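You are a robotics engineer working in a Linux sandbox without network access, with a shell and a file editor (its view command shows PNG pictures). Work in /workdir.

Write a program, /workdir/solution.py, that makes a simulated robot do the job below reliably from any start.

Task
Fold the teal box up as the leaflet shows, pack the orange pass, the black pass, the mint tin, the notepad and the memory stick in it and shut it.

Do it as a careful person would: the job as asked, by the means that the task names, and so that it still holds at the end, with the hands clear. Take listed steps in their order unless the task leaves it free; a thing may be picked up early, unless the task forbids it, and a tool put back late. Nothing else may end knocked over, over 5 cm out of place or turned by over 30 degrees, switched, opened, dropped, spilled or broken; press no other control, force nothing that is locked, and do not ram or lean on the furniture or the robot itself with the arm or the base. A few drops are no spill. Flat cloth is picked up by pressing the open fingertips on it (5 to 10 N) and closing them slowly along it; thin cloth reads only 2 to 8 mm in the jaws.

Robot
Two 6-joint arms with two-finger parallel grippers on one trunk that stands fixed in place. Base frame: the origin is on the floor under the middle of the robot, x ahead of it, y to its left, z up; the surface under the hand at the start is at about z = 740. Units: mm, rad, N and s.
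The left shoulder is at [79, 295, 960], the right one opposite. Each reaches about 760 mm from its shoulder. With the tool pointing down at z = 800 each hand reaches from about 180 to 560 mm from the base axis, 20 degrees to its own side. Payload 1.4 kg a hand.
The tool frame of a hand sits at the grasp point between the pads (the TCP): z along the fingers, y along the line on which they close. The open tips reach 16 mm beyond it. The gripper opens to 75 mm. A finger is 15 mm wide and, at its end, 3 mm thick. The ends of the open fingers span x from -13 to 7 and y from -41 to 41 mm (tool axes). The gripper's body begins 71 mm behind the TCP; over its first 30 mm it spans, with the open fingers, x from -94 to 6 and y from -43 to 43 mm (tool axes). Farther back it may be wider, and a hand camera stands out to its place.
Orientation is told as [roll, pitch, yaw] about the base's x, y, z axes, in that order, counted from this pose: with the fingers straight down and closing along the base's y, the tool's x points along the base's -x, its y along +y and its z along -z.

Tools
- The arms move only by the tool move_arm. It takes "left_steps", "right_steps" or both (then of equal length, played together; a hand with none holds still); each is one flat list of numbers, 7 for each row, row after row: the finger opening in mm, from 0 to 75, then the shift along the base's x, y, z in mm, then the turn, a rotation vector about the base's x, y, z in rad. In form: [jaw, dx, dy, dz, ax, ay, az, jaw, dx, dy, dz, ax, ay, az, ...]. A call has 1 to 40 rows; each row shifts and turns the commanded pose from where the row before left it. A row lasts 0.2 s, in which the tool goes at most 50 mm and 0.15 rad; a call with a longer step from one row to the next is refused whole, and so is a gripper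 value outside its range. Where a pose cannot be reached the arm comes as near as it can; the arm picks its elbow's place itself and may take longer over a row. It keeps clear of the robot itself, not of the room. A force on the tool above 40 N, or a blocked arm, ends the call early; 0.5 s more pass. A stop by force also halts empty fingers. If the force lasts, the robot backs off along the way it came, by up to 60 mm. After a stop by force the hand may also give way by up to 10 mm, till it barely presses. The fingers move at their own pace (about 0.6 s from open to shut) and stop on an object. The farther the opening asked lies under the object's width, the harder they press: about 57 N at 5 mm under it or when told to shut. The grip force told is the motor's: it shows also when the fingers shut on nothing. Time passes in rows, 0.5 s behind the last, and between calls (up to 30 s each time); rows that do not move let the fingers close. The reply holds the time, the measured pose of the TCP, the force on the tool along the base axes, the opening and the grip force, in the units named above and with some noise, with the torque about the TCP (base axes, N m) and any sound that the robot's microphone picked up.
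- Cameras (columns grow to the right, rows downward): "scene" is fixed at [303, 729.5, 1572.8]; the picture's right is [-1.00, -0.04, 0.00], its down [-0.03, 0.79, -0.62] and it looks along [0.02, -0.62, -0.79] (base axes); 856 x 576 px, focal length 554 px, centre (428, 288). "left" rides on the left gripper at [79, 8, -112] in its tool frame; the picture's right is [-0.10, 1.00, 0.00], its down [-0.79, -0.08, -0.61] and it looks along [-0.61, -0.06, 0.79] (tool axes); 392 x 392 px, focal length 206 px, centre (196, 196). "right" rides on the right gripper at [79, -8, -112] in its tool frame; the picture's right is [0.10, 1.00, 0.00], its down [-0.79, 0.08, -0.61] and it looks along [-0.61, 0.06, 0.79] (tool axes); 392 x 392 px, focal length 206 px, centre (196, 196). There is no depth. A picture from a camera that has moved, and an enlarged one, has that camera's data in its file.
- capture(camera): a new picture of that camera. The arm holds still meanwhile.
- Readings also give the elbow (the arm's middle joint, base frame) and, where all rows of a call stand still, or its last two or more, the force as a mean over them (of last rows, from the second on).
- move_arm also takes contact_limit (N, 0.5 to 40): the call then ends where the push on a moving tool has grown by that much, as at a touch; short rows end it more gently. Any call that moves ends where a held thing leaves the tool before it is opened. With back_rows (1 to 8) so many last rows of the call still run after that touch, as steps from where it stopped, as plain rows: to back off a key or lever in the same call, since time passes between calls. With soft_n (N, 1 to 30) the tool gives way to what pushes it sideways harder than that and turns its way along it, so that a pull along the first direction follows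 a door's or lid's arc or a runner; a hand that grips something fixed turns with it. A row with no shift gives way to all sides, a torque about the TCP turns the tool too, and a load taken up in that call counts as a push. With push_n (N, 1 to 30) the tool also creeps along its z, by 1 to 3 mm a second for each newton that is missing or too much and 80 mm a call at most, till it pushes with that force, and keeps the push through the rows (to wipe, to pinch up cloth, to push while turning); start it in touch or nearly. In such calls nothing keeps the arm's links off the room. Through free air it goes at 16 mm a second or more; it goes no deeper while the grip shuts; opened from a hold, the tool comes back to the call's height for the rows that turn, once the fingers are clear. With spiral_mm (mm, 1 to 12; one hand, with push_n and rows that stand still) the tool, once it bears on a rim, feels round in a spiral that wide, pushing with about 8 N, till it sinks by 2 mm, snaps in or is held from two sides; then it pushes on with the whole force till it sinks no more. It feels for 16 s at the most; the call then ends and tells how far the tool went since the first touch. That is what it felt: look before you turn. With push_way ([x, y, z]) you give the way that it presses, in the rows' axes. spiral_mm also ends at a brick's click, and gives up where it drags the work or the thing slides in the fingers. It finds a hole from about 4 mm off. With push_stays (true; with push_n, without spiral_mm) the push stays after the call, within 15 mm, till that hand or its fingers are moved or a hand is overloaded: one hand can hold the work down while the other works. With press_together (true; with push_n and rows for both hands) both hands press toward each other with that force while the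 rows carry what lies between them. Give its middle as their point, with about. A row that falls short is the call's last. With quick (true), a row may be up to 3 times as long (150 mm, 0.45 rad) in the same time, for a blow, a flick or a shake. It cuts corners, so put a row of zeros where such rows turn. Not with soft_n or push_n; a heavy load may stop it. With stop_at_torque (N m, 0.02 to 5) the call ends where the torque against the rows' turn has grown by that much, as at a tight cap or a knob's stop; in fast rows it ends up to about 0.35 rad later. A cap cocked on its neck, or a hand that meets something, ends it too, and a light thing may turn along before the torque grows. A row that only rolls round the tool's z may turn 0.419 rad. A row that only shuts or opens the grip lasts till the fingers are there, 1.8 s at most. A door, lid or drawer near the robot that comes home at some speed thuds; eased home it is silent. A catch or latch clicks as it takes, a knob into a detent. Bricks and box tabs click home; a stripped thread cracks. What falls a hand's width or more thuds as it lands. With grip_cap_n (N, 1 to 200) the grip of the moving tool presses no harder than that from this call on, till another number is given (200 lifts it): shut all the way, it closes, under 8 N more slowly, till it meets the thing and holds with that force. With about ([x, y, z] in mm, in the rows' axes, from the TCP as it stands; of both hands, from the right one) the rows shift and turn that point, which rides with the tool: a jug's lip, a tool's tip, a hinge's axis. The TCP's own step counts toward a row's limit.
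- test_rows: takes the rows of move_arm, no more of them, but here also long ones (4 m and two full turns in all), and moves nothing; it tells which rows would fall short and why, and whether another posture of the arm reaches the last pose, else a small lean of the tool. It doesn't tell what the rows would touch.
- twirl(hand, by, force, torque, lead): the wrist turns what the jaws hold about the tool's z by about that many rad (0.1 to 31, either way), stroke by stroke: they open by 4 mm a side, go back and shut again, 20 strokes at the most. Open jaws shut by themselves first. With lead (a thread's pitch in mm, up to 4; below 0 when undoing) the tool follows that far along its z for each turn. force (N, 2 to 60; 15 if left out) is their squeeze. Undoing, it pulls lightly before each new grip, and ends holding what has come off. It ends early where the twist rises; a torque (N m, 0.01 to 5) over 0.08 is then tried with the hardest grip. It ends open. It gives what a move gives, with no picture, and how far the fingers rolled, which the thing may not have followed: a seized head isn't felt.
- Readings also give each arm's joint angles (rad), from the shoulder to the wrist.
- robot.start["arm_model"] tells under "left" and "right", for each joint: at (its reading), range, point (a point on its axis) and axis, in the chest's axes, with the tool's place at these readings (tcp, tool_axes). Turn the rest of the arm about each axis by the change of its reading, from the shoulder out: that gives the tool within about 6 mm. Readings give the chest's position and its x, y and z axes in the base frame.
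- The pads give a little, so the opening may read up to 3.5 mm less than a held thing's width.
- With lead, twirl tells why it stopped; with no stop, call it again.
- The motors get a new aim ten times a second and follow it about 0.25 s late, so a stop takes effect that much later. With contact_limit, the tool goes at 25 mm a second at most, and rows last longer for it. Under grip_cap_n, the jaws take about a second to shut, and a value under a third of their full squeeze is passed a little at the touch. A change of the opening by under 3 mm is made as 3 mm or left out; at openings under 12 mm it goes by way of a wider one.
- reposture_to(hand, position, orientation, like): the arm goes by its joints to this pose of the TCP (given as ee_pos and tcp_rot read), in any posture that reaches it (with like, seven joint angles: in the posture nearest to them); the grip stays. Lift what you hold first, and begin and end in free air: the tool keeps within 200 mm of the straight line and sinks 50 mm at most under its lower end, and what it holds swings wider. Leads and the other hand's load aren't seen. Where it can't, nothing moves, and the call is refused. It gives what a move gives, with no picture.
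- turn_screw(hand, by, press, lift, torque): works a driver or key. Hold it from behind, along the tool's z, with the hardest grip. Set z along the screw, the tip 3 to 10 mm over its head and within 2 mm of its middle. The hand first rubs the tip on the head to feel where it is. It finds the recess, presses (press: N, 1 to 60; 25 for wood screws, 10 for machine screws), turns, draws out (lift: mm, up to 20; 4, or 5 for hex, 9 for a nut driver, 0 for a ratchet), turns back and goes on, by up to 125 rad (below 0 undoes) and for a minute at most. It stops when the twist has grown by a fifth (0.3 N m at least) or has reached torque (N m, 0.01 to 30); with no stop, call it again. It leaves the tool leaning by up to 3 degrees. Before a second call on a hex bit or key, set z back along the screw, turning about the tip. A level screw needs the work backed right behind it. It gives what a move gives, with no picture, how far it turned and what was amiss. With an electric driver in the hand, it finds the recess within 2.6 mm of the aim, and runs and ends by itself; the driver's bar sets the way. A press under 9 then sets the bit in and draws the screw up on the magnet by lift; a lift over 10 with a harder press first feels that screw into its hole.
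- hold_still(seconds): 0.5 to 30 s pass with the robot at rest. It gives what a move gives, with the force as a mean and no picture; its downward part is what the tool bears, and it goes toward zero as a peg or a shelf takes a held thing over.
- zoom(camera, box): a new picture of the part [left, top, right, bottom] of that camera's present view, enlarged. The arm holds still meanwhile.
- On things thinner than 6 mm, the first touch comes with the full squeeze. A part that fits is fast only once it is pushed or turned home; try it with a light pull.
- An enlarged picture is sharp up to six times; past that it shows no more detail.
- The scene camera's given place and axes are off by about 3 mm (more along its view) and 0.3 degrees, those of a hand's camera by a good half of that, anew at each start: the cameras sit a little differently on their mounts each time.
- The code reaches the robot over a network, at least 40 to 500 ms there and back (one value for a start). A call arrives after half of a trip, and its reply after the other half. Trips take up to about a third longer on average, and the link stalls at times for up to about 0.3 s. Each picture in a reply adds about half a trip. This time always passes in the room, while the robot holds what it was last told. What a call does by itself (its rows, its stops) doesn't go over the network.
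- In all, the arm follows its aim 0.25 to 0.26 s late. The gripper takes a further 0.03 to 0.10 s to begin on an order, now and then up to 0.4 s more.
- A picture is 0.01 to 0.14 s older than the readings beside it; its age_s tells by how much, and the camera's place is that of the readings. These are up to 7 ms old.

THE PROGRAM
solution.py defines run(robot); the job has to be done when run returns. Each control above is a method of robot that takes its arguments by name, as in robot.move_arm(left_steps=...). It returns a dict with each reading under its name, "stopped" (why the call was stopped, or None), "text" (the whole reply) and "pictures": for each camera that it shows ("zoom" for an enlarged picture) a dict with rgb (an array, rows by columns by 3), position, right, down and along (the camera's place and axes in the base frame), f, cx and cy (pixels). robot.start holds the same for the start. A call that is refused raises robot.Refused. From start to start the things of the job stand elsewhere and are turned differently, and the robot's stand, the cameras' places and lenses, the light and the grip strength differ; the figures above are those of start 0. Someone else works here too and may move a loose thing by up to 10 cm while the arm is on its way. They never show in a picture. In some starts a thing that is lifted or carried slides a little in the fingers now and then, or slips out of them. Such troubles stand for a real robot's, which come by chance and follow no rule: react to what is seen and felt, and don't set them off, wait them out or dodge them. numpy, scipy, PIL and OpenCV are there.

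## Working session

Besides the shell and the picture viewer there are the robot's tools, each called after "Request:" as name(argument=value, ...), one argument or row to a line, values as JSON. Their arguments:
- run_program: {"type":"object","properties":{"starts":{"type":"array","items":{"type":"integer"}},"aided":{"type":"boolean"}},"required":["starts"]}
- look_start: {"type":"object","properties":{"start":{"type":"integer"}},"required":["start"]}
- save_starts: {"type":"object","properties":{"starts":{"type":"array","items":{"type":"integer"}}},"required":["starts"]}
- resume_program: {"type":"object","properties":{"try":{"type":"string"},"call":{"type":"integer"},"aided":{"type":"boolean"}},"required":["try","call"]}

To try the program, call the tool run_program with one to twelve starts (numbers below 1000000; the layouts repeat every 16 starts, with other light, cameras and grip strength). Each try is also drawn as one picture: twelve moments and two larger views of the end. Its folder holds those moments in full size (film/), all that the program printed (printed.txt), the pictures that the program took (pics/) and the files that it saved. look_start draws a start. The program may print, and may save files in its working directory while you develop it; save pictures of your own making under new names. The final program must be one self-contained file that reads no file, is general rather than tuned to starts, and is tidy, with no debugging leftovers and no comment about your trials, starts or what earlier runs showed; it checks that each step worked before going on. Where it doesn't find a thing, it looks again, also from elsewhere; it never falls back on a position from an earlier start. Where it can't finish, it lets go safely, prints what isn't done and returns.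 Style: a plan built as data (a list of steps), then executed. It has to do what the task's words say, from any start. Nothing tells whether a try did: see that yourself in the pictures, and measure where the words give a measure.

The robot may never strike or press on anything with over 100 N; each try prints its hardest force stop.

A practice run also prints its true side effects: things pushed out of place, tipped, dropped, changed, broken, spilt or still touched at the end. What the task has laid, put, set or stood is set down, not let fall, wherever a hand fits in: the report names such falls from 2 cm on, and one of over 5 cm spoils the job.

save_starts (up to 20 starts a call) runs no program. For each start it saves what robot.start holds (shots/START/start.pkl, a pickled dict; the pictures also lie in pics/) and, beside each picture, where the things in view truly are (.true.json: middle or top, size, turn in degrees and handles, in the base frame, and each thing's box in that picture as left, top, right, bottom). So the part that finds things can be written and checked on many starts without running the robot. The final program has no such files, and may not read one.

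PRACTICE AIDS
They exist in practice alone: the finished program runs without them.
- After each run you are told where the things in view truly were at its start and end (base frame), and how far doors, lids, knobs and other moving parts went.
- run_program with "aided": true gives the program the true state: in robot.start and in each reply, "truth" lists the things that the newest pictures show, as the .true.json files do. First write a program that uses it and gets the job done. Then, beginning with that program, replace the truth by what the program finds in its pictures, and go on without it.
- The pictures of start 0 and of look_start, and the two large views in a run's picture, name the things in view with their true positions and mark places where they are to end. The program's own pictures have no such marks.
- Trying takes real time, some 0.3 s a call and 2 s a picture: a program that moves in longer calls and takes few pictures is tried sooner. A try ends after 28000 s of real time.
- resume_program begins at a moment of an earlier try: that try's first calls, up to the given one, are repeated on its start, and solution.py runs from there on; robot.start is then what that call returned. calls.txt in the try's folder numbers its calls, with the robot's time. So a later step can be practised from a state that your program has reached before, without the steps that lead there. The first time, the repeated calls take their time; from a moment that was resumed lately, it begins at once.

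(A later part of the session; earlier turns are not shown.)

```bash
cd /workdir/dev; cat work.py
```

```text
# ---------------------------------------------------------------- getting the box and the hands ready

class Job:
    """The robot at its table."""

    def __init__(self, robot):
        self.body, self.room = Body(robot), Room(Box(HOME))
        self.hands = Hands(self.body, self.room)
        self.eyes = Eyes(self.hands)
        self.content = 0.0
        self.done, self.ahead, self.chosen, self.failed = [], [], [], []

    def settle(self, step):
        """The best strokes for a step. Where the arms lack room for it or for those ahead, the box is slid first."""
        for slides_left in range(4, -1, -1):
            box, tasks = Box(HOME, self.room.box.angles), []
            for coming in {id(coming): coming for coming in [step] + self.ahead}.values():
                tasks.append(coming.ways(box, self.room))
                box = box.folded(coming.result)
            for ways in filter(None, tasks[0]):
                ways.dislikes += [0.4 * self.failed.count(stroke.how) for stroke in ways.strokes]
            here = [self.hands.best(*task, self.room.box.frame @ inv(HOME)) for task in tasks]
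            score = min(map(score_of, here)) if self.room.safe(self.room.box.frame) > 0 else -1
            flat = self.room.box.angles["back wall"] < 6
            frame = self.better_place(tasks, score) if score < self.content and slides_left and flat else None
            say(" settle", np.round([h[0] for h in here], 2).tolist(), *[f"{s.hand[0]}{s.how}" for s in here[0][1]], "" if frame is None else xyyaw(frame))
            if frame is None:
                break
            self.slide(frame)
            self.content = 0.08 * slides_left
        if not here[0][1]:
            raise Trouble("the arms have no room")
        self.content, self.ahead, self.chosen = min(here[0][0] - 0.15, 0.3), [], [stroke.how for stroke in here[0][1]]
        return here[0][1]

    def path_to(self, frame):
        """The box's states on its way to a frame."""
        box, middle = self.room.box, pose((0, 110, 0))
        return [box] + [Box(step @ inv(middle), box.angles) for step in between(box.frame @ middle, frame @ middle, 40, 0.2, 2)]

    def better_place(self, tasks, score):
        """The frame at which the box best suits some tasks, if getting it there is worth it."""
        room, hands, options = self.room, self.hands, []
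        square = np.pi * np.round(yaw_of(room.box.frame) / np.pi)
        things = {name: footprint(name, frame) for name, frame in room.things.items() if frame[2, 3] == TABLE}
        for x, y, yaw in grid(range(335, 520, 20), range(-180, 181, 30), np.radians((-20, -10, 0, 10, 20))):
            frame = flat_pose(x, y, square + yaw)
            if room.safe(frame) > 20 and distance(room.box.frame, frame, 0) < 220 and distance(room.box.frame, frame) > 10:
                near = [name for name, points in things.items() if room.box.distances(put(room.box.frame @ inv(frame), points)).min() < 16]
                cost = 0.06 + distance(room.box.frame, frame, 250) / 1000 + 0.2 * len(near)
                options += [(1 - cost, cost, frame)] * ("leaflet" not in near)
        for ways in filter(None, sum(tasks, ())):
            options = [(min(hope, hands.hope(ways, frame @ inv(HOME)) - cost), cost, frame) for hope, cost, frame in options]
            options = [option for option in options if option[0] > max(score, -0.4)]
        best = (score, None)
        for k, (hope, cost, frame) in enumerate(sorted(options, key=score_of, reverse=True)):
            if hope < best[0] + 0.05 or k >= (16 if best[0] > 0.2 else 150):
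                break
            cleared = room.in_the_way(self.path_to(frame)[1:])
            for task in tasks:
                if hope > best[0] + 0.05:
                    hope = min(hope, hands.best(*task, frame @ inv(HOME), cleared)[0] - cost)
            if hope > best[0] + 0.05 and all(self.free_spots(name, self.path_to(frame)) for name in cleared):
                best = (hope, frame)
        return best[1]

    def slide(self, frame):
        """Slides the box to a frame, with one hand pressed on its floor and the other on its lid."""
        hands = self.hands
        for name in self.room.in_the_way(self.path_to(frame)[1:]):
            self.eyes.inspect(name)
            self.bring(name, self.path_to(frame))
        boxes = self.path_to(frame)
        score, pair = hands.best(presses("lid", grid((-60, 0, 60), (200, 275)), boxes, 9, 4),
                                 presses("floor", grid((-55, 0, 55), (-45, 10)), boxes, 9, 4), np.eye(4))
        say(" slide", round(score, 2), *[f"{s.hand[0]}{s.how}" for s in pair])
        if not pair or self.room.in_the_way(boxes[1:], 3):
            raise Trouble("the hands can't slide the box")
        hands.arrive({s.hand: s.come[0].pose for s in pair}, dict.fromkeys(HANDS, 0))
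        hands.together({s.hand: s.press[0].landing() for s in pair})
        for k in [*range(1, len(boxes)), -1, -1, -1]:
            ends = {s.hand: (hands.arm[s.hand].goal, s.press[k].pose) for s in pair}
            rows = max(distance(*poses, 0) for poses in ends.values()) // 8 + 1
            if k > 0 or max(np.hypot(*hands.lag(hand)[:2]) for hand in HANDS) > 4:
                for hand, arm in hands.arm.items():
                    arm.trim[:2] += np.clip(0.8 * hands.lag(hand)[:2], -10, 10)
                hands.together({s.hand: [s.press[k]._replace(pose=p, pace=12) for p in between(*ends[s.hand], 99, 9, rows)] for s in pair})
        for arm in hands.arm.values():
            arm.trim = np.zeros(6)
        hands.together({s.hand: [s.press[-1]._replace(push=s.press[0].push)] * 2 + s.press[-1].lifting() + [s.press[-1].hover(85)] for s in pair})
        self.room.box = boxes[-1]
        self.eyes.see()

    def approach(self, step):
        """Takes the hands over the start of a step's strokes, and gives the strokes as aimed by a look from there."""
        strokes = self.settle(step)
        for _ in range(3):
            planned, goals = self.room.box, {s.hand: s.come[0].pose for s in strokes}
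            far = lambda: max(distance(self.hands.arm[s.hand].goal, goals[s.hand]) for s in strokes) > 60
            unseen = far()
            self.hands.only(goals, {s.hand: s.jaw for s in strokes})
            if unseen:
                self.eyes.see()
            if np.abs(self.room.box.corners() - planned.corners()).max() > 14:
                strokes = self.settle(step)
            elif not far():
                break
        self.hands.only({s.hand: s.come[0].pose for s in strokes}, {s.hand: s.jaw for s in strokes})
        return [s.placed(s.hand, self.eyes.move_for(s.hand)) for s in strokes]

    def take_hold(self, step):
        """Has one hand hold the box and takes the other to its work."""
        work, hold = self.approach(step)
        point = hold.press[0]
        if hold.jaw:
            shut = point._replace(jaw=1)
            self.hands.follow(hold.hand, hold.come + [point.clear(FREE, 10)] * 2 + [shut.clear(FREE)] * 6 + [shut], grip_cap_n=20)
        else:
            self.hands.follow(hold.hand, hold.come + point.landing())
        self.hands.follow(work.hand, work.come)
        return work, hold

    def let_go(self, work, hold):
        self.hands.relax(work.hand, work.leave)
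        point = hold.press[0]
        self.hands.relax(hold.hand, ([point.clear(FREE)._replace(jaw=hold.jaw)] * 4 if hold.jaw else point.lifting()) + hold.come)

    def suited(self, name, frames, boxes, least):
        """The best of some frames for a thing, in easy reach and clear of the box in some states, each with a dislike."""
        room, spots = self.room, []
        for frame in frames:
            points = footprint(name, frame)
            others = min(off_block(points, thing, SIZES[other]).min() for other, thing in room.things.items() if other != name)
            from_box = min(box.distances(points).min() for box in boxes)
            if min(others, from_box) > least and frame[0, 3] >= max(room.edge + 40, 260) and room.span[0] <= frame[1, 3] <= room.span[1]:
                spots.append((frame, (max(130 - from_box, 0) + max(50 - others, 0) + max(stretch(frame) - 490, 0)) / 150 + abs(frame[0, 3] - 400) / 700))
        return sorted(spots, key=lambda spot: spot[1])[:5]

    def free_spots(self, name, boxes):
        """Frames on the table to which a thing may be carried, each with a dislike."""
        now = self.room.things[name]
        arm = self.hands.arm[nearer(now[:3, 3])]
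        places = grid(range(270, 565, 25), arm.side * np.arange(max(np.multiply(self.room.span, arm.side)), 150, -35))
        spots = []
        for turn in (0, -0.6, 0.6, np.pi / 2):
            frames = [flat_pose(*place, yaw_of(now) + turn + np.radians(bearing(arm, place) - bearing(arm, now[:, 3]))) for place in places]
            spots += [(frame, dislike + abs(turn) / 5) for frame, dislike in self.suited(name, [f for f in frames if stretch(f) < 520], boxes, 20)]
        return spots

    def bring(self, name, boxes=None):
        """Puts a thing where it is easy to take, clear of the box; one that no hand can grip is drawn along the table."""
        hands, room, frame = self.hands, self.room, self.room.things[name]
        boxes = boxes or [room.box.folded({"back wall": 0, "lid": 0})]
        if not self.carry(name, self.free_spots(name, boxes)) and frame[2, 3] == TABLE:
            goals = self.suited(name, [pose(80 * rot(turn * UP)[:, 0]) @ frame for turn in np.radians(range(0, 360, 30))], boxes, 8)[:3]
            heading = bearing(hands.arm[nearer(frame[:3, 3])], frame[:, 3])
            for work in hands.best(drags(room.box, name, frame, heading, goals), None, np.eye(4))[1] if goals else ():
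                say(" drag", name, work.how)
                hands.only({work.hand: work.come[0].pose}, {work.hand: 0})
                top, end = work.press
                hands.follow(work.hand, top.landing() + [end] + end.lifting() + [end.hover()])
                room.things[name] = pose(gap(top.pose, end.pose)[:3] * (1, 1, 0)) @ frame

    def carry(self, name, goals):
        """Carries a thing to one of some frames. Tells whether a hand had room for that."""
        hands, room, eyes = self.hands, self.room, self.eyes
        packed = {other: frame for other, frame in room.things.items() if frame[2, 3] > TABLE and other != name}
        ways = carries(room.box, name, room.things[name], goals, packed.items()) if goals else None
        strokes = hands.best(ways, None, np.eye(4), packed)[1] if ways else []
        if not strokes:
            return False
        (work,) = strokes
        hand, arm, (width, goal) = work.hand, hands.arm[work.hand], work.how
        say(" carry", name, hand, width, "lean", np.degrees(np.arccos(-work.take[0].pose[2, 2])).round(), xyyaw(goal).round())
        take, up = self.pick(name, work)
        lay, over, other = work.lay[0], work.over[0], hands.arm[OTHER[hand]]
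        load = put(inv(take.pose), footprint(name, room.things[name]))
        path = hands.route(hand, up.pose, over.pose, width, balls(other, other.goal, 75)[0], load, [name])[1]
        if self.body.move({hand: [up._replace(pace=8)] + [Point(step, pace=25) for step in path] + [over]}):
            self.body.anchor(hand)
            lay, over, goal = take, up, room.things[name]
        elif goal[2, 3] > TABLE:
            planned = room.box.frame
            eyes.see(visits=0)
            goal, lay = room.box.frame @ inv(planned) @ goal, lay.placed(eyes.move_for(hand, planned))
        hands.follow(hand, [over, lay.clear(24 * UP, 10)])
        arm.trim[:2] += np.clip(hands.lag(hand)[:2], -4, 4)
        hands.follow(hand, [lay.clear(9 * UP, 6), lay._replace(pace=3), lay])
        if arm.width < width - 9:
            raise Trouble(f"the {name} slipped out")
        room.things[name] = goal
        room.laid.add(name)
        lay = lay.clear(-UP * min(hands.lag(hand)[2] + 1, 0))
        hands.follow(hand, [lay] + [lay._replace(jaw=arm.width + 8)] * 4)
        hands.follow(hand, [lay.clear(20 * UP, 6), over, over.hover(95)._replace(jaw=75)])
        view = eyes.take(hand)
        for other in packed:
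            eyes.spot(other, view)
        if not eyes.spot(name, view):
            eyes.inspect(name)
        return True

    def pick(self, name, work):
        """Grips a thing after a last look at it. Gives the point of the grip, and one above it."""
        hands, room, (width, _) = self.hands, self.room, work.how
        planned = room.things[name]
        hands.only({work.hand: work.come[0].pose}, {work.hand: 75})
        self.eyes.spot(name, self.eyes.take(work.hand), 0.8)
        seen = min((room.things[name] @ pose(r=rot(half * UP)) for half in (0, np.pi)), key=lambda frame: distance(frame, planned))
        if distance(seen, planned, 50) > 15:
            raise Trouble(f"the {name} has moved")
        take, up = (point.placed(seen @ inv(planned)) for point in work.take + work.come)
        wide = min(width + (10 if seen[2, 3] > TABLE else 24), 75)
        room.laid.discard(name)
        hands.follow(work.hand, [point._replace(jaw=wide) for point in (up, up, take.clear(22 * UP), take.clear(FREE, 4), take.clear(FREE))])
        hands.follow(work.hand, [take.clear(FREE)._replace(jaw=0)] * 7, grip_cap_n=10)
        say("  grip", hands.arm[work.hand].width, hands.lag(work.hand).round())
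        if abs(hands.arm[work.hand].width - width) > 7:
            raise Trouble(f"the {name} isn't gripped as meant")
        return take, up if seen[2, 3] > TABLE else take.hover(36)


# ---------------------------------------------------------------- the steps

@dataclass
class Step:
    """Something to do to a part of the box, or to a thing. Ahead counts the later steps that the box's place should suit too."""
    name: str
    peak: float = 0
    enough: float = 0
    ahead: int = 0
    tries = 6

    @property
    def names(self):
        return FRONT[1:] if self.name == "wall top" else (self.name,)

    @property
    def result(self):
        return dict.fromkeys(self.names, (rest_after(self.peak) + 4) / len(self.names))

    @property
    def ranges(self):
        return {self.names: (0, rest_after(self.peak) + 16)}

    def lack(self, room):
        """By how much the step falls short of being done."""
        return self.enough - sum(room.box.angles[name] for name in self.names)

    def check(self, job, expected):
        job.room.box = job.room.box.folded(expected)
        angles = job.room.box.angles
        job.eyes.see({names: limits for names, limits in self.ranges.items() if angles.get(names, 0) < limits[1] + 30})


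class Fold(Step):
    """One hand lifts a short panel by its edge, stroke by stroke, and then bends it over."""
    tries, squeezes = 20, (12, 15, 9, 18)

    def ways(self, box, room):
        strokes, flat = [], box.folded(dict.fromkeys(self.names, 0))
        straight = [y for x, y in PANELS[self.names[-1]][3] if x == LENGTH[self.names[-1]]]
        for how in grid((-90, 90), (-20, -12, 0, 12, 20), (-26, -13, 0, 13, 26) if self.name == "wall top" else (-40, -20, 0, 20, 40)):
< truncated lines 266-419 >
...     for angle, bend, spot, lean, slack in steps if least < 150 else [(90, least, 40, 0, 25), steps[-1]]:
                bend = max(bend, least if least > 150 else min(least, 184 - angle))
                state = box.folded({self.name: angle, "wall top": bend / 2, "inner wall": bend / 2})
                r, normal = leaning(crease, yaw, -lean, 0), state.poses["inner wall"][:3, 2]
                tip = put(state.poses["inner wall"], (spot, side * 45, -CARD / 2))
                across = r[:, 1] * np.sign(r[:, 1] @ outward)
                wall = state.poses[self.name]
                to_rim = put(wall, (LENGTH[self.name], 0, -CARD / 2)) - tip
                width = min(max(to_rim @ across, to_rim @ wall[:3, 2] / min(across @ wall[:3, 2], -0.3)) + slack, 75)
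                heel = vec(-np.clip(20 * r[2, 0], -6, 6), -np.sign(r[:, 1] @ outward) * (width / 2 + 3 * np.clip((110 - bend) / 40, 0, 1)), 16)
                push = 5 * (bend > 80) * (normal if slack > 10 else normal * UP) - 7 * (least > 90 and 70 < angle < 90) * outward
                roll.append(Point(at(tip, r, heel), push, 5, state, normal, width))
            # the fingertips' place and height, their swing outward and along the wall, the pace, the jaws
            astride = [Point(at(put(crease, (out, side * 45, height)), leaning(crease, yaw, swing, side * tilt)), FREE, pace, done, FREE, jaw, PALM)
                       for out, height, swing, tilt, pace, jaw in ((0, 12, 11, 0, 3, 6.5), (-3.4, 10, 0, 0, 1, 6.5), (-3.4, 14, 0, 0, 6, 13),
                       (-3.4, 18, 0, 10, 6, 13), (-3.4, 23, 0, 21, 6, 13), (-3.4, 18, 0, 21, 6, None), (-3.4, 24, 0, 21, 6, 24))]
            first = roll[0].clear(-14 * roll[0].way * (1, 1, 0))
            strokes.append(Stroke(75, (*FRONT, "left front ear", "right front ear", "palm"), 0, (yaw,), come=[first.hover(125), first], roll=roll,
                                  pinch=astride[:2], tilt=astride[2:5], seat=astride[5:6], leave=astride[6:] * 3 + [astride[6].hover(95)]))
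        return Ways(strokes), floor_holds(box, done)

    def do(self, job):
        work, hold = job.take_hold(self)
        hands, hand, arm = job.hands, work.hand, job.hands.arm[work.hand]
        hands.follow(hand, work.roll, grip_cap_n=20)
        say("  roll", arm.width, *map(tangle, FRONT), hands.lag(hand).round())
        for again in (False, True, True):
            if 14 <= arm.width < 30 or not again:
                hands.follow(hand, [work.pinch[0]._replace(jaw=arm.width + 12)] * 4 * again + work.pinch[:1] * 4, grip_cap_n=36)
                say("  swung", arm.width, *map(tangle, FRONT), hands.lag(hand).round())
                hands.follow(hand, work.pinch[1:] * 3)
                say("  pinch", arm.width, *map(tangle, FRONT), hands.lag(hand).round())
        if arm.width < 14 and hands.lag(hand)[2] > -27:
            hands.follow(hand, [work.pinch[1]._replace(jaw=13)] * 3)
            hands.follow(hand, work.tilt)
            self.seat(hands, arm, work.seat[0])
        else:
            work.leave = [work.roll[-1].clear(FREE)._replace(jaw=75)] * 4 + work.come[:1]
        job.let_go(work, hold)
        self.check(job, {self.name: 55, "wall top": 50, "inner wall": 50})

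    def seat(self, hands, arm, point):
        """Presses the wall's top till the tabs click, while a light grip keeps them over their slots."""
        def press(jaw, cap):
            raised = point.clear(5 * UP, 6)
            hands.follow(arm.hand, [raised] + [raised._replace(jaw=13)] * 3 + [raised._replace(jaw=jaw)] * 5, grip_cap_n=cap)
            hands.follow(arm.hand, [point._replace(push=-force * UP) for force in (0, 24, 24, 28, 28, 31, 31, 0)])
            say("  seat", jaw, arm.width, arm.squeeze, *map(tangle, FRONT), hands.body.heard)

        for jaw, cap in [(6.5, 12), (8.8, 36), (0, 12)] * 4:
            if hands.body.heard.count("click") < 2:
                press(jaw, cap)
        press(10, 36)

    def check(self, job, expected):
        if "click" in job.body.heard:
            job.room.box = job.room.box.folded(LATCHED)
            job.eyes.see()
        else:
            super().check(job, expected)
            if job.room.box.angles[self.name] > 80:
                job.room.box = job.room.box.folded({"wall top": 60, "inner wall": 95})


class RaiseBack(Step):
    """One hand takes the lid by a wing and draws it up, and the back wall with it, so that its crease gives."""
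    result = {"back wall": 14, "lid": -3}
    ranges = {"back wall": (0, 45)}

    def ways(self, box, room):
        crease, strokes = box.creases[self.name], []
        for wing, last in grid(("left lid wing", "right lid wing"), (0, 12, 24)):
            def point(back, pull, jaw):
                state = box.folded({self.name: back})
                r = leaning(crease, 180, np.interp(back, (0, 80), (-15, last)), 0)
                spot = put(state.poses[wing], (30, 8 if "left" in wing else -8, 0))
                return Point(at(spot, r, (0, 0, 6)), state.poses["lid"][:3, :3] @ (pull, 0, pull), 8, state, FREE, jaw)
            first, end = point(box.angles[self.name], 0, 28), point(22, 0, 28)
            lift = [point(back, pull, 1) for back, pull in ((15, 2), (30, 2), (45, 2), (self.peak, 2), (40, 0), (22, 0))]
            strokes.append(Stroke(28, [wing], (24 - last) / 150, (wing, last), come=[first.clear(-60 * first.pose[:3, 2]), first],
                                  lift=lift, leave=[end] * 4 + [end.clear(-70 * end.pose[:3, 2])]))
        return Ways(strokes), floor_holds(box, lift[3].box, 20, grid((-60, 0, 60), (-35, 0)))

    def do(self, job):
        work, hold = job.take_hold(self)
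        job.hands.follow(work.hand, [work.come[-1]._replace(jaw=1)] * 5, grip_cap_n=20)
        job.hands.follow(work.hand, work.lift)
        job.let_go(work, hold)
        self.check(job, self.result)


@dataclass
class Fetch:
    """A thing that lies at the end of the arms' reach is put nearer."""
    name: str
    ahead, tries, result = 0, 5, {}

    def lack(self, room):
        return float(stretch(room.things[self.name]) > 535)

    def do(self, job):
        job.eyes.inspect(self.name)
        job.bring(self.name)
        job.eyes.inspect(self.name)

    def check(self, job, expected):
        job.eyes.see()
        job.eyes.inspect(self.name)


@dataclass
class Pack(Fetch):
    """A hand lays a thing on the box's floor, at a place and a yaw of the box's axes, clear of the lid's wings and flap."""
    place: tuple
    yaw: float
    tries = 8

    def goals(self, frame):
        return [(frame @ pose((*self.place, CARD), rot(np.radians(self.yaw + half) * UP)), 0) for half in (0, 180)]

    def ways(self, box, room):
        goals = self.goals(box.frame)
        return carries(box, self.name, goals[0][0], goals[:1], hands=[nearer(room.things[self.name][:3, 3])]), None

    def lack(self, room):
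        u, v, _ = put(inv(room.box.frame), footprint(self.name, room.things[self.name])).T
        return max(np.abs(u).max() - 94, -76 - v.min(), v.max() - 88, self.name not in room.laid)

    def do(self, job):
        def spare(frame):
            points = footprint(self.name, self.goals(frame)[0][0])
            return min([6] + [off_block(points, room.things[other], size).min() for other in room.laid - {self.name} for size in blocks(other)])

        room = job.room
        job.eyes.inspect(self.name)
        frames = [room.box.frame @ pose((aside, 0, 0)) for aside in range(-6, 7, 2)]
        if not job.carry(self.name, self.goals(max(frames, key=lambda frame: spare(frame) - distance(frame, room.box.frame) / 3))):
            job.bring(self.name)


class Shut(Step):
    """One hand pushes the back wall up and the lid over; the other holds the front wall, then tucks the flap in behind it."""
    result = dict.fromkeys(("back wall", "lid", "lid flap", "left lid wing", "right lid wing", "left back ear", "right back ear"), 91)
    ranges = {("back wall", "lid"): (0, 184), "back wall": (0, 92), "lid": (-10, 94)}
    names = ("back wall", "lid")

    def ways(self, box, room):
        crease, front, strokes, holds = box.creases["back wall"], box.creases["front wall"], [], []
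        # the back wall's angle, the lid's, and how far from the lid's end the fingertips are
        now = box.angles["back wall"], box.angles["lid"]
        stiff = [(30, 0, 26), (50, 7, 32), (70, 10, 38), (88, 12, 42), (90, 28, 46), (90, 43, 52)]
        stiff = [(*now, np.interp(sum(now), (10, 100), (22, 42)))] + [step for step in stiff if step[0] + step[1] > sum(now) + 10]
        limp = [(*now, 145), (max(now[0], 70), now[1], 145), (92, 58, 145), (91, 58, 110)]
        steps, behind, palm = (stiff, 50, []) if now[1] < 12 else (limp, 130, ["palm"])
        for how in grid((-90, 90), (32, 40), (-18, 0, 18), (-40, 0, 40)):
            yaw, lean, tilt, along = how
            r = leaning(crease, yaw, -lean, tilt)
            swing = [lid_point(box, r, along, *step) for step in steps + [(90, 57, 60)]]
            shut = [lid_point(box, r, along, 90, lid, 60)._replace(pace=3) for lid in (64, 67, 72, 76, 81, 86, 91)]
            first, far = (swing[0].clear(back * crease[:3, 0]) for back in (20, behind))
            strokes.append(Stroke(0, list(self.result)[:5] + palm, abs(tilt) / 100 + (lean - 32) / 100 + abs(along) / 500, how,
                                  come=[far.hover(115), far, first], swing=swing, shut=shut))
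        for how in grid((-90, 90), (-18, 0, 18), (-45, 0, 45)):
            yaw, tilt, along = how
            r = leaning(front, yaw, -47, tilt)
            press = Point(tiptoe(put(front, (-3.6, along, 55.5)), r), -15 * UP, 8, box)
            tuck = [Point(at(put(front, (out, along, height)), r), -force * front[:3, 0], pace, box) for out, height, force, pace in
                    ((16, 70, 0, 10), (24, 104, 0, 10), (5, 102, 0, 6), (-16.5, 87, 3.5, 6), (-15, 73, 3, 3), (-13.5, 63, 3, 3),
                     (-12, 61, 2, 2.5), (8, 66.5, 0, 4), (58, 98, 0, 15))]
            holds.append(Stroke(0, (*FRONT, "left front ear", "right front ear"), abs(tilt) / 100 + abs(along) / 500, how,
                                come=[press.hover(100)], tuck=tuck, press=[press]))
        return Ways(strokes), Ways(holds)

    def do(self, job):
        work, hold = job.take_hold(self)
        hands = job.hands
        hands.follow(work.hand, work.swing)
        say("  swing", lstate(), hands.lag(work.hand).round())
        tucked = hands.lag(work.hand)[2] > -18 and self.tuck(job, work, hold)
        hands.follow(hold.hand, hold.tuck[7:])
        if tucked:
            hands.follow(work.hand, work.shut[5:] + [work.shut[-1]._replace(push=-10 * UP)] * 2)
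            job.body.wait(12)
            say("  91", lstate(), hands.lag(work.hand).round())
            hands.relax(work.hand, work.shut[-1].lifting())
        hands.relax(work.hand, [point.clear(FREE) for point in (work.come + work.swing)[::-1]])
        self.check(job, self.result if tucked else {"back wall": 35, "lid": 30})

    def tuck(self, job, work, hold):
        """Brings the lid down while a finger pushes the flap in, the farther the longer it stands on the wall. Tells if it went in."""
        hands, arm = job.hands, job.hands.arm[work.hand]
        job.room.box = job.room.box.folded({"back wall": 90, "lid": 57})
        job.eyes.see({"lid": (48, 66)}, visits=0)
        plate, late = job.room.box.poses["lid"], np.radians(np.clip(56.5 - job.room.box.angles["lid"], -3, 3))
        work.shut = [point.placed(pose(113 * late * plate[:3, 2])) for point in work.shut]
        hands.follow(hold.hand, [hold.press[0].clear(3 * UP)] + hold.tuck[:2])
        for lid, flap in zip(work.shut, hold.tuck[2:7]):
            hands.together({work.hand: [lid], hold.hand: [flap]})
            if hands.lag(work.hand)[2] < -1 and lid.box.angles["lid"] < 74:
                arm.trim[2] = max(arm.trim[2] + hands.lag(work.hand)[2] - 1, -12)
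                hands.follow(work.hand, [lid])
            say("  tuck", lstate(), hands.lag(work.hand).round(), hands.lag(hold.hand).round())
        for more in (4, 8, 12, 16):
            if hands.lag(work.hand)[2] < -6:
                hands.follow(hold.hand, [flap.placed(pose(more * unit(flap.push)))] * 2)
                say("  more", lstate(), hands.lag(work.hand).round(), hands.lag(hold.hand).round())
        return hands.lag(work.hand)[2] > -8


PACKING = [
    Pack("orange pass", place=(-55, -21), yaw=0),
    Pack("black pass", place=(55, -21), yaw=0),
    Pack("mint tin", place=(-37, 56), yaw=0),
    Pack("notepad", place=(39, 56), yaw=0),
    Pack("memory stick", place=(0, -10), yaw=90),
]
EARS = [
    Push("left front ear", peak=142, enough=74, ahead=1),
    Push("left back ear", peak=158, enough=87),
    Push("right front ear", peak=142, enough=74, ahead=1),
    Push("right back ear", peak=158, enough=87),
]
WINGS = [
    Fold("right lid wing", peak=157, enough=87),
    Fold("left lid wing", peak=161, enough=87),
]
# A step that comes a second time is looked at afresh, and done again only if it has come undone.
PLAN = [
    *[Fetch(step.name) for step in PACKING],
    Fold("right side", peak=112, enough=50, ahead=1),
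    Push("right side", peak=155, enough=86),
    Fold("left side", peak=112, enough=50, ahead=1),
    Push("left side", peak=155, enough=86),
    *EARS,
    Fold("wall top", peak=112, enough=48, ahead=6),
    *EARS,
    RaiseFront("front wall", peak=80, enough=25),
    RollIn("front wall", enough=265),
    *WINGS,
    Fold("lid flap", peak=133, enough=68),
    *WINGS,
    RaiseBack("back wall", peak=58, enough=8, ahead=11),
    *PACKING,
    *PACKING,
    Shut("lid", enough=174),
]


def run(robot):
    job, plan = Job(robot), copy.deepcopy(PLAN)
    try:
        job.eyes.survey()
        execute(job, plan)
    except (Trouble, robot.Refused) as trouble:
        print(f"Not done: {', '.join(f'{type(step).__name__} {step.name}' for step in plan)}; {trouble}.")
        job.hands.retreat()


def execute(job, plan):
    """Takes the steps off the plan as they get done."""
    while plan:
        step = plan[0]
        if stage(job, plan): return  # DEV
        job.content, job.failed = 0.55, []
        job.ahead = [coming for coming in plan[1:1 + step.ahead] if coming not in job.done]
        doubtful = step in job.done
        for _ in range(step.tries):
            try:
                if doubtful:
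                    step.check(job, {})
                if step.lack(job.room) <= 0:
                    break
                doubtful = False
                step.do(job)
            except Trouble:
                say("TROUBLE", sys.exc_info()[1])
                doubtful = True
                job.failed += job.chosen
                job.hands.retreat()
        if step.lack(job.room) > 6:
            raise Trouble(f"the {step.name} doesn't stay as it should")
        job.done.append(plan.pop(0))
    job.hands.only()
```

```bash
cd /workdir/dev; sed -n 260,422p work.py
```

```text
    tries, squeezes = 20, (12, 15, 9, 18)

    def ways(self, box, room):
        strokes, flat = [], box.folded(dict.fromkeys(self.names, 0))
        straight = [y for x, y in PANELS[self.names[-1]][3] if x == LENGTH[self.names[-1]]]
        for how in grid((-90, 90), (-20, -12, 0, 12, 20), (-26, -13, 0, 13, 26) if self.name == "wall top" else (-40, -20, 0, 20, 40)):
            fingers = Straddle(flat, self.name, *how)
            jaw = fingers.length + 14
            land = fingers.land(6, jaw)[-1]
            bend = fingers.rocking(14, jaw)[2:5:2] + [fingers.pry(14, jaw - 4)[-1], fingers.over(12, 120)]
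            bend += [fingers.over(44, 125), fingers.over(44, self.peak)] * (self.peak > 120)
            if min(straight) + 10 < fingers.along < max(straight) - 10:
                strokes.append(Stroke(jaw, [PANELS[self.name][0], *self.names], abs(fingers.lean) / 40 + abs(fingers.along) / 1000, how,
                                      come=[land.hover(80)], bend=[land] + bend))
        return Ways(strokes), None

    def do(self, job):
        (work,) = job.approach(self)
        fingers = Straddle(Box(work.move @ HOME, job.room.box.angles), self.name, *work.how)
        rest = (self.lift if fingers.angle < 52 else self.bend)(job.hands, job.hands.arm[work.hand], fingers)
        job.hands.follow(work.hand, [Point(job.hands.arm[work.hand].goal).hover(70)] + work.come)
        self.check(job, dict.fromkeys(self.names, max(rest, fingers.angle) / len(self.names)))

    def lift(self, hands, arm, fingers):
        back, flat = 14, fingers.angle < 8
        width = back + fingers.span
        *down, met = fingers.meet(back, width)
        hands.follow(arm.hand, down)
        shift = (NUDGE - hands.trace(arm.hand, met, 2)) * met.way
        arm.trim, fingers.box = np.zeros(6), Box(pose(shift) @ fingers.box.frame, fingers.box.angles)
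        self.squeezes = self.squeezes[1:] + self.squeezes[:1]
        for less in (0, 3.2, 6.4):
            stand = fingers.point(back, -3.5 if flat else -1, width - less, press=24 if flat else 21, thrust=3)
            hands.follow(arm.hand, [stand] + [stand._replace(jaw=stand.jaw - 3.2)] * 2, grip_cap_n=self.squeezes[-1] if flat else 15)
            say("  stand", np.linalg.norm(shift).round(1), round(width), arm.width, arm.squeeze, hands.lag(arm.hand).round(), hands.body.reply[arm.hand + "_contact_force"])
            if arm.squeeze > 4 or not flat:
                break
        widths = [round(width), arm.width]  # DEV
        for _ in range(0 if flat else 5):
            if back + 0.6 * fingers.length < arm.width < width + 1:
                width = arm.width - 2
                hands.follow(arm.hand, fingers.rocking(back, arm.width))
                widths.append(arm.width)  # DEV
        upright = arm.width <= back + 0.74 * fingers.length
        if upright:
            hands.follow(arm.hand, [fingers.point(back, -1, width, thrust=2, squeeze=5) for width in np.arange(arm.width, back + 3, -4)])
            widths.append(arm.width)  # DEV
        hands.follow(arm.hand, fingers.pry(back, arm.width, 24 if flat else 19))
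        if arm.squeeze > 3:
            hands.body.wait(5)
        say("  lift", *widths, arm.width, "G", hands.body.reply[arm.hand + "_grip_force"])
        hands.follow(arm.hand, fingers.release(back, 27, arm.width, min(back + fingers.span + 13, 75)))
        return rest_after(112 if upright else fingers.angle + 35)

    def bend(self, hands, arm, fingers):
        back = min(46, 66 - fingers.span)
        closing = [fingers.point(back, 0, width, squeeze=1) for width in np.arange(70, back + 2, -5)]
        over = [fingers.over(back, angle) for angle in np.arange(self.peak, 89, -6)]
        hands.follow(arm.hand, fingers.land(back, 75) + closing + over[::-1] + over[:1] * 2, grip_cap_n=18)
        hands.body.wait(9)
        say("  bend", arm.width, tangle(self.name), "G", hands.body.reply[arm.hand + "_grip_force"])
        hands.follow(arm.hand, over[1::2] + fingers.release(back, 0, back + 2, 75))
        self.peak = min(self.peak + 3, 172)
        return rest_after(self.peak)


class Push(Step):
    """One hand pushes an ear or a raised side far over and keeps it there a while; the other holds the box."""

    @property
    def ears(self):
        return [name for name, panel in PANELS.items() if panel[0] == self.name]

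    @property
    def result(self):
        return super().result | (dict.fromkeys(self.ears, -30) or {PANELS[self.name][0]: 86})

    @property
    def ranges(self):
        bent_back = self.ears or [self.name.replace("front", "back")]
        return dict.fromkeys(bent_back, (-55, 15)) | {self.name: (-45 * ("ear" in self.name), 110)}

    def ways(self, box, room):
        name, strokes = self.name, []
        if "ear" in name:
            box = box.folded({PANELS[name][0]: 85})
            holds = wall_holds(box, PANELS[name][0])
            options = [(tool(yaw, *lean), (40, np.sign(box.poses[name][2, 1]) * 4), lean[0] / 150, (yaw, *lean))
                       for yaw, lean in grid(range(0, 360, 45), [(0, 0)] + grid((18, 28), range(0, 360, 45)))]
        else:
            holds = floor_holds(box, box.folded({name: self.peak}))
            options = [(leaning(box.creases[name], yaw, -lean, tilt), (40, along), (abs(tilt) + abs(lean - 10)) / 150 + abs(abs(yaw) - 90) / 300, (yaw, lean, tilt, along))
                       for yaw, lean, tilt, along in grid((-120, -90, -60, 60, 90, 120), (-10, 0, 10, 20), (-18, 0, 18), (-45, 0, 45))]
        for r, spot, dislike, how in options:
            push = pushing(box, name, self.peak, r, spot)
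            after = sprung(box, push[-1].box)
            back = [point.clear(FREE, 10) for point in pushing(after.folded({name: after.angles[name] - 10}), name, self.peak, r, spot, 3)[2::-1]]
            first, last = (point.clear(-14 * unit(point.way * (1, 1, 0))) for point in (push[0], back[-1]))
            strokes.append(Stroke(0, [name], dislike, how, come=[first.hover(85), first], push=push, leave=back + [last, last.hover(85)]))
        return Ways(strokes), holds

    def do(self, job):
        work, hold = job.take_hold(self)
        job.hands.follow(work.hand, work.push[:-2])
        job.hands.trace(work.hand, work.push[-2])
        short = job.hands.trace(work.hand, work.push[-1], 1)
        job.body.wait(11)
        say("  push", self.peak, tangle(self.name), "short", round(short, 1), "trim", job.hands.arm[work.hand].trim[:3].round())
        job.let_go(work, hold)
        self.check(job, self.result)
        if self.lack(job.room) < 15:
            self.peak = min(self.peak + 4 + self.lack(job.room), 168)


class RaiseFront(Step):
    """One hand takes the inner wall and draws the front wall up by it."""
    ranges = {"front wall": (0, 90), FRONT[1:]: (10, 120)}

    def ways(self, box, room):
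        crease, strokes = box.creases[self.name], []
        front, slope = box.angles[self.name], sum(box.angles[name] for name in FRONT)
        for how in grid((-90, 90), (-18, 0, 18), (-25, 0, 25), (105, 115, 125)):
            yaw, tilt, along, last = how

            def point(front, slope, pull, jaw):
                state = box.folded({self.name: front} | dict.fromkeys(FRONT[1:], (slope - front) / 2))
                grip = at(put(state.poses["inner wall"], (34, along, 0)), leaning(crease, yaw, slope - 90, tilt))
                return Point(grip, state.poses[self.name][:3, :3] @ (pull / 2, 0, pull), 6, state, state.poses[self.name][:3, 2], jaw)
            first, end = point(front, slope, 0, 26), point(self.result[self.name], 90, 0, 26)
            lift = [point(angle, np.interp(angle, (0, self.peak), (90, last)), 4, 1) for angle in np.linspace(front, self.peak, 6)[1:]]
            above = first.clear(-45 * first.pose[:3, 2])
            strokes.append(Stroke(26, FRONT, abs(tilt) / 100 + (125 - last) / 150, how, come=[above.hover(), above], reach=[first],
                                  lift=lift, leave=[end._replace(jaw=1)] + [end] * 4 + [end.hover(115)]))
        return Ways(strokes), floor_holds(box, lift[-1].box, 20)

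    def do(self, job):
        work, hold = job.take_hold(self)
        job.hands.follow(work.hand, work.reach + [work.reach[0]._replace(jaw=1)] * 5 + work.lift[:-1], grip_cap_n=20)
        short = job.hands.trace(work.hand, work.lift[-1], 2)
        say("  front", *map(tangle, FRONT), "short", round(short, 1), job.hands.arm[work.hand].width)
        job.let_go(work, hold)
        self.check(job, self.result)


class RollIn(Step):
    """One finger rolls the inner wall over the ears while the other backs the front wall; the palm presses the tabs home."""
    result, names = LATCHED, FRONT
    ranges = {"front wall": (20, 95), FRONT[1:]: (30, 170)}

    def ways(self, box, room):
        crease, strokes = box.creases[self.name], []
        outward, done = crease[:3, 0], box.folded(self.result)
        front, least = box.angles[self.name], box.angles["wall top"] + box.angles["inner wall"]
        # the front wall's angle, the bend of its top, the spot on the inner wall, the tool's lean, the other finger's gap
        stiff = [(front, least, 22, 25, 70), ((front + 80) / 2, (least + 80) / 2, 22, 25, 70), (80, 80, 22, 25, 70), (80, 100, 22, 25, 35)]
        limp = [(front, least, 22, 35, 70), (55, 105, 30, 35, 25), (60, 112, 32, 35, 0), (72, 110, 30, 30, 0)]
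        steps = (stiff if least < 64 else limp) + [(87, 100, 22, 22, 1), (89, 118, 28, 15, 1), (90, 135, 33, 8, 2), (90, 148, 40, -2, 1), (90, 153, 46, -11, 0)]
        for yaw in (-90, 90):
            side, roll = np.sign(leaning(crease, yaw, 0, 0)[:, 0] @ crease[:3, 1]), []
            for angle, bend, spot, lean, slack in steps if least < 150 else [(90, least, 40, 0, 25), steps[-1]]:
                bend = max(bend, least if least > 150 else min(least, 184 - angle))
                state = box.folded({self.name: angle, "wall top": bend / 2, "inner wall": bend / 2})
                r, normal = leaning(crease, yaw, -lean, 0), state.poses["inner wall"][:3, 2]
```

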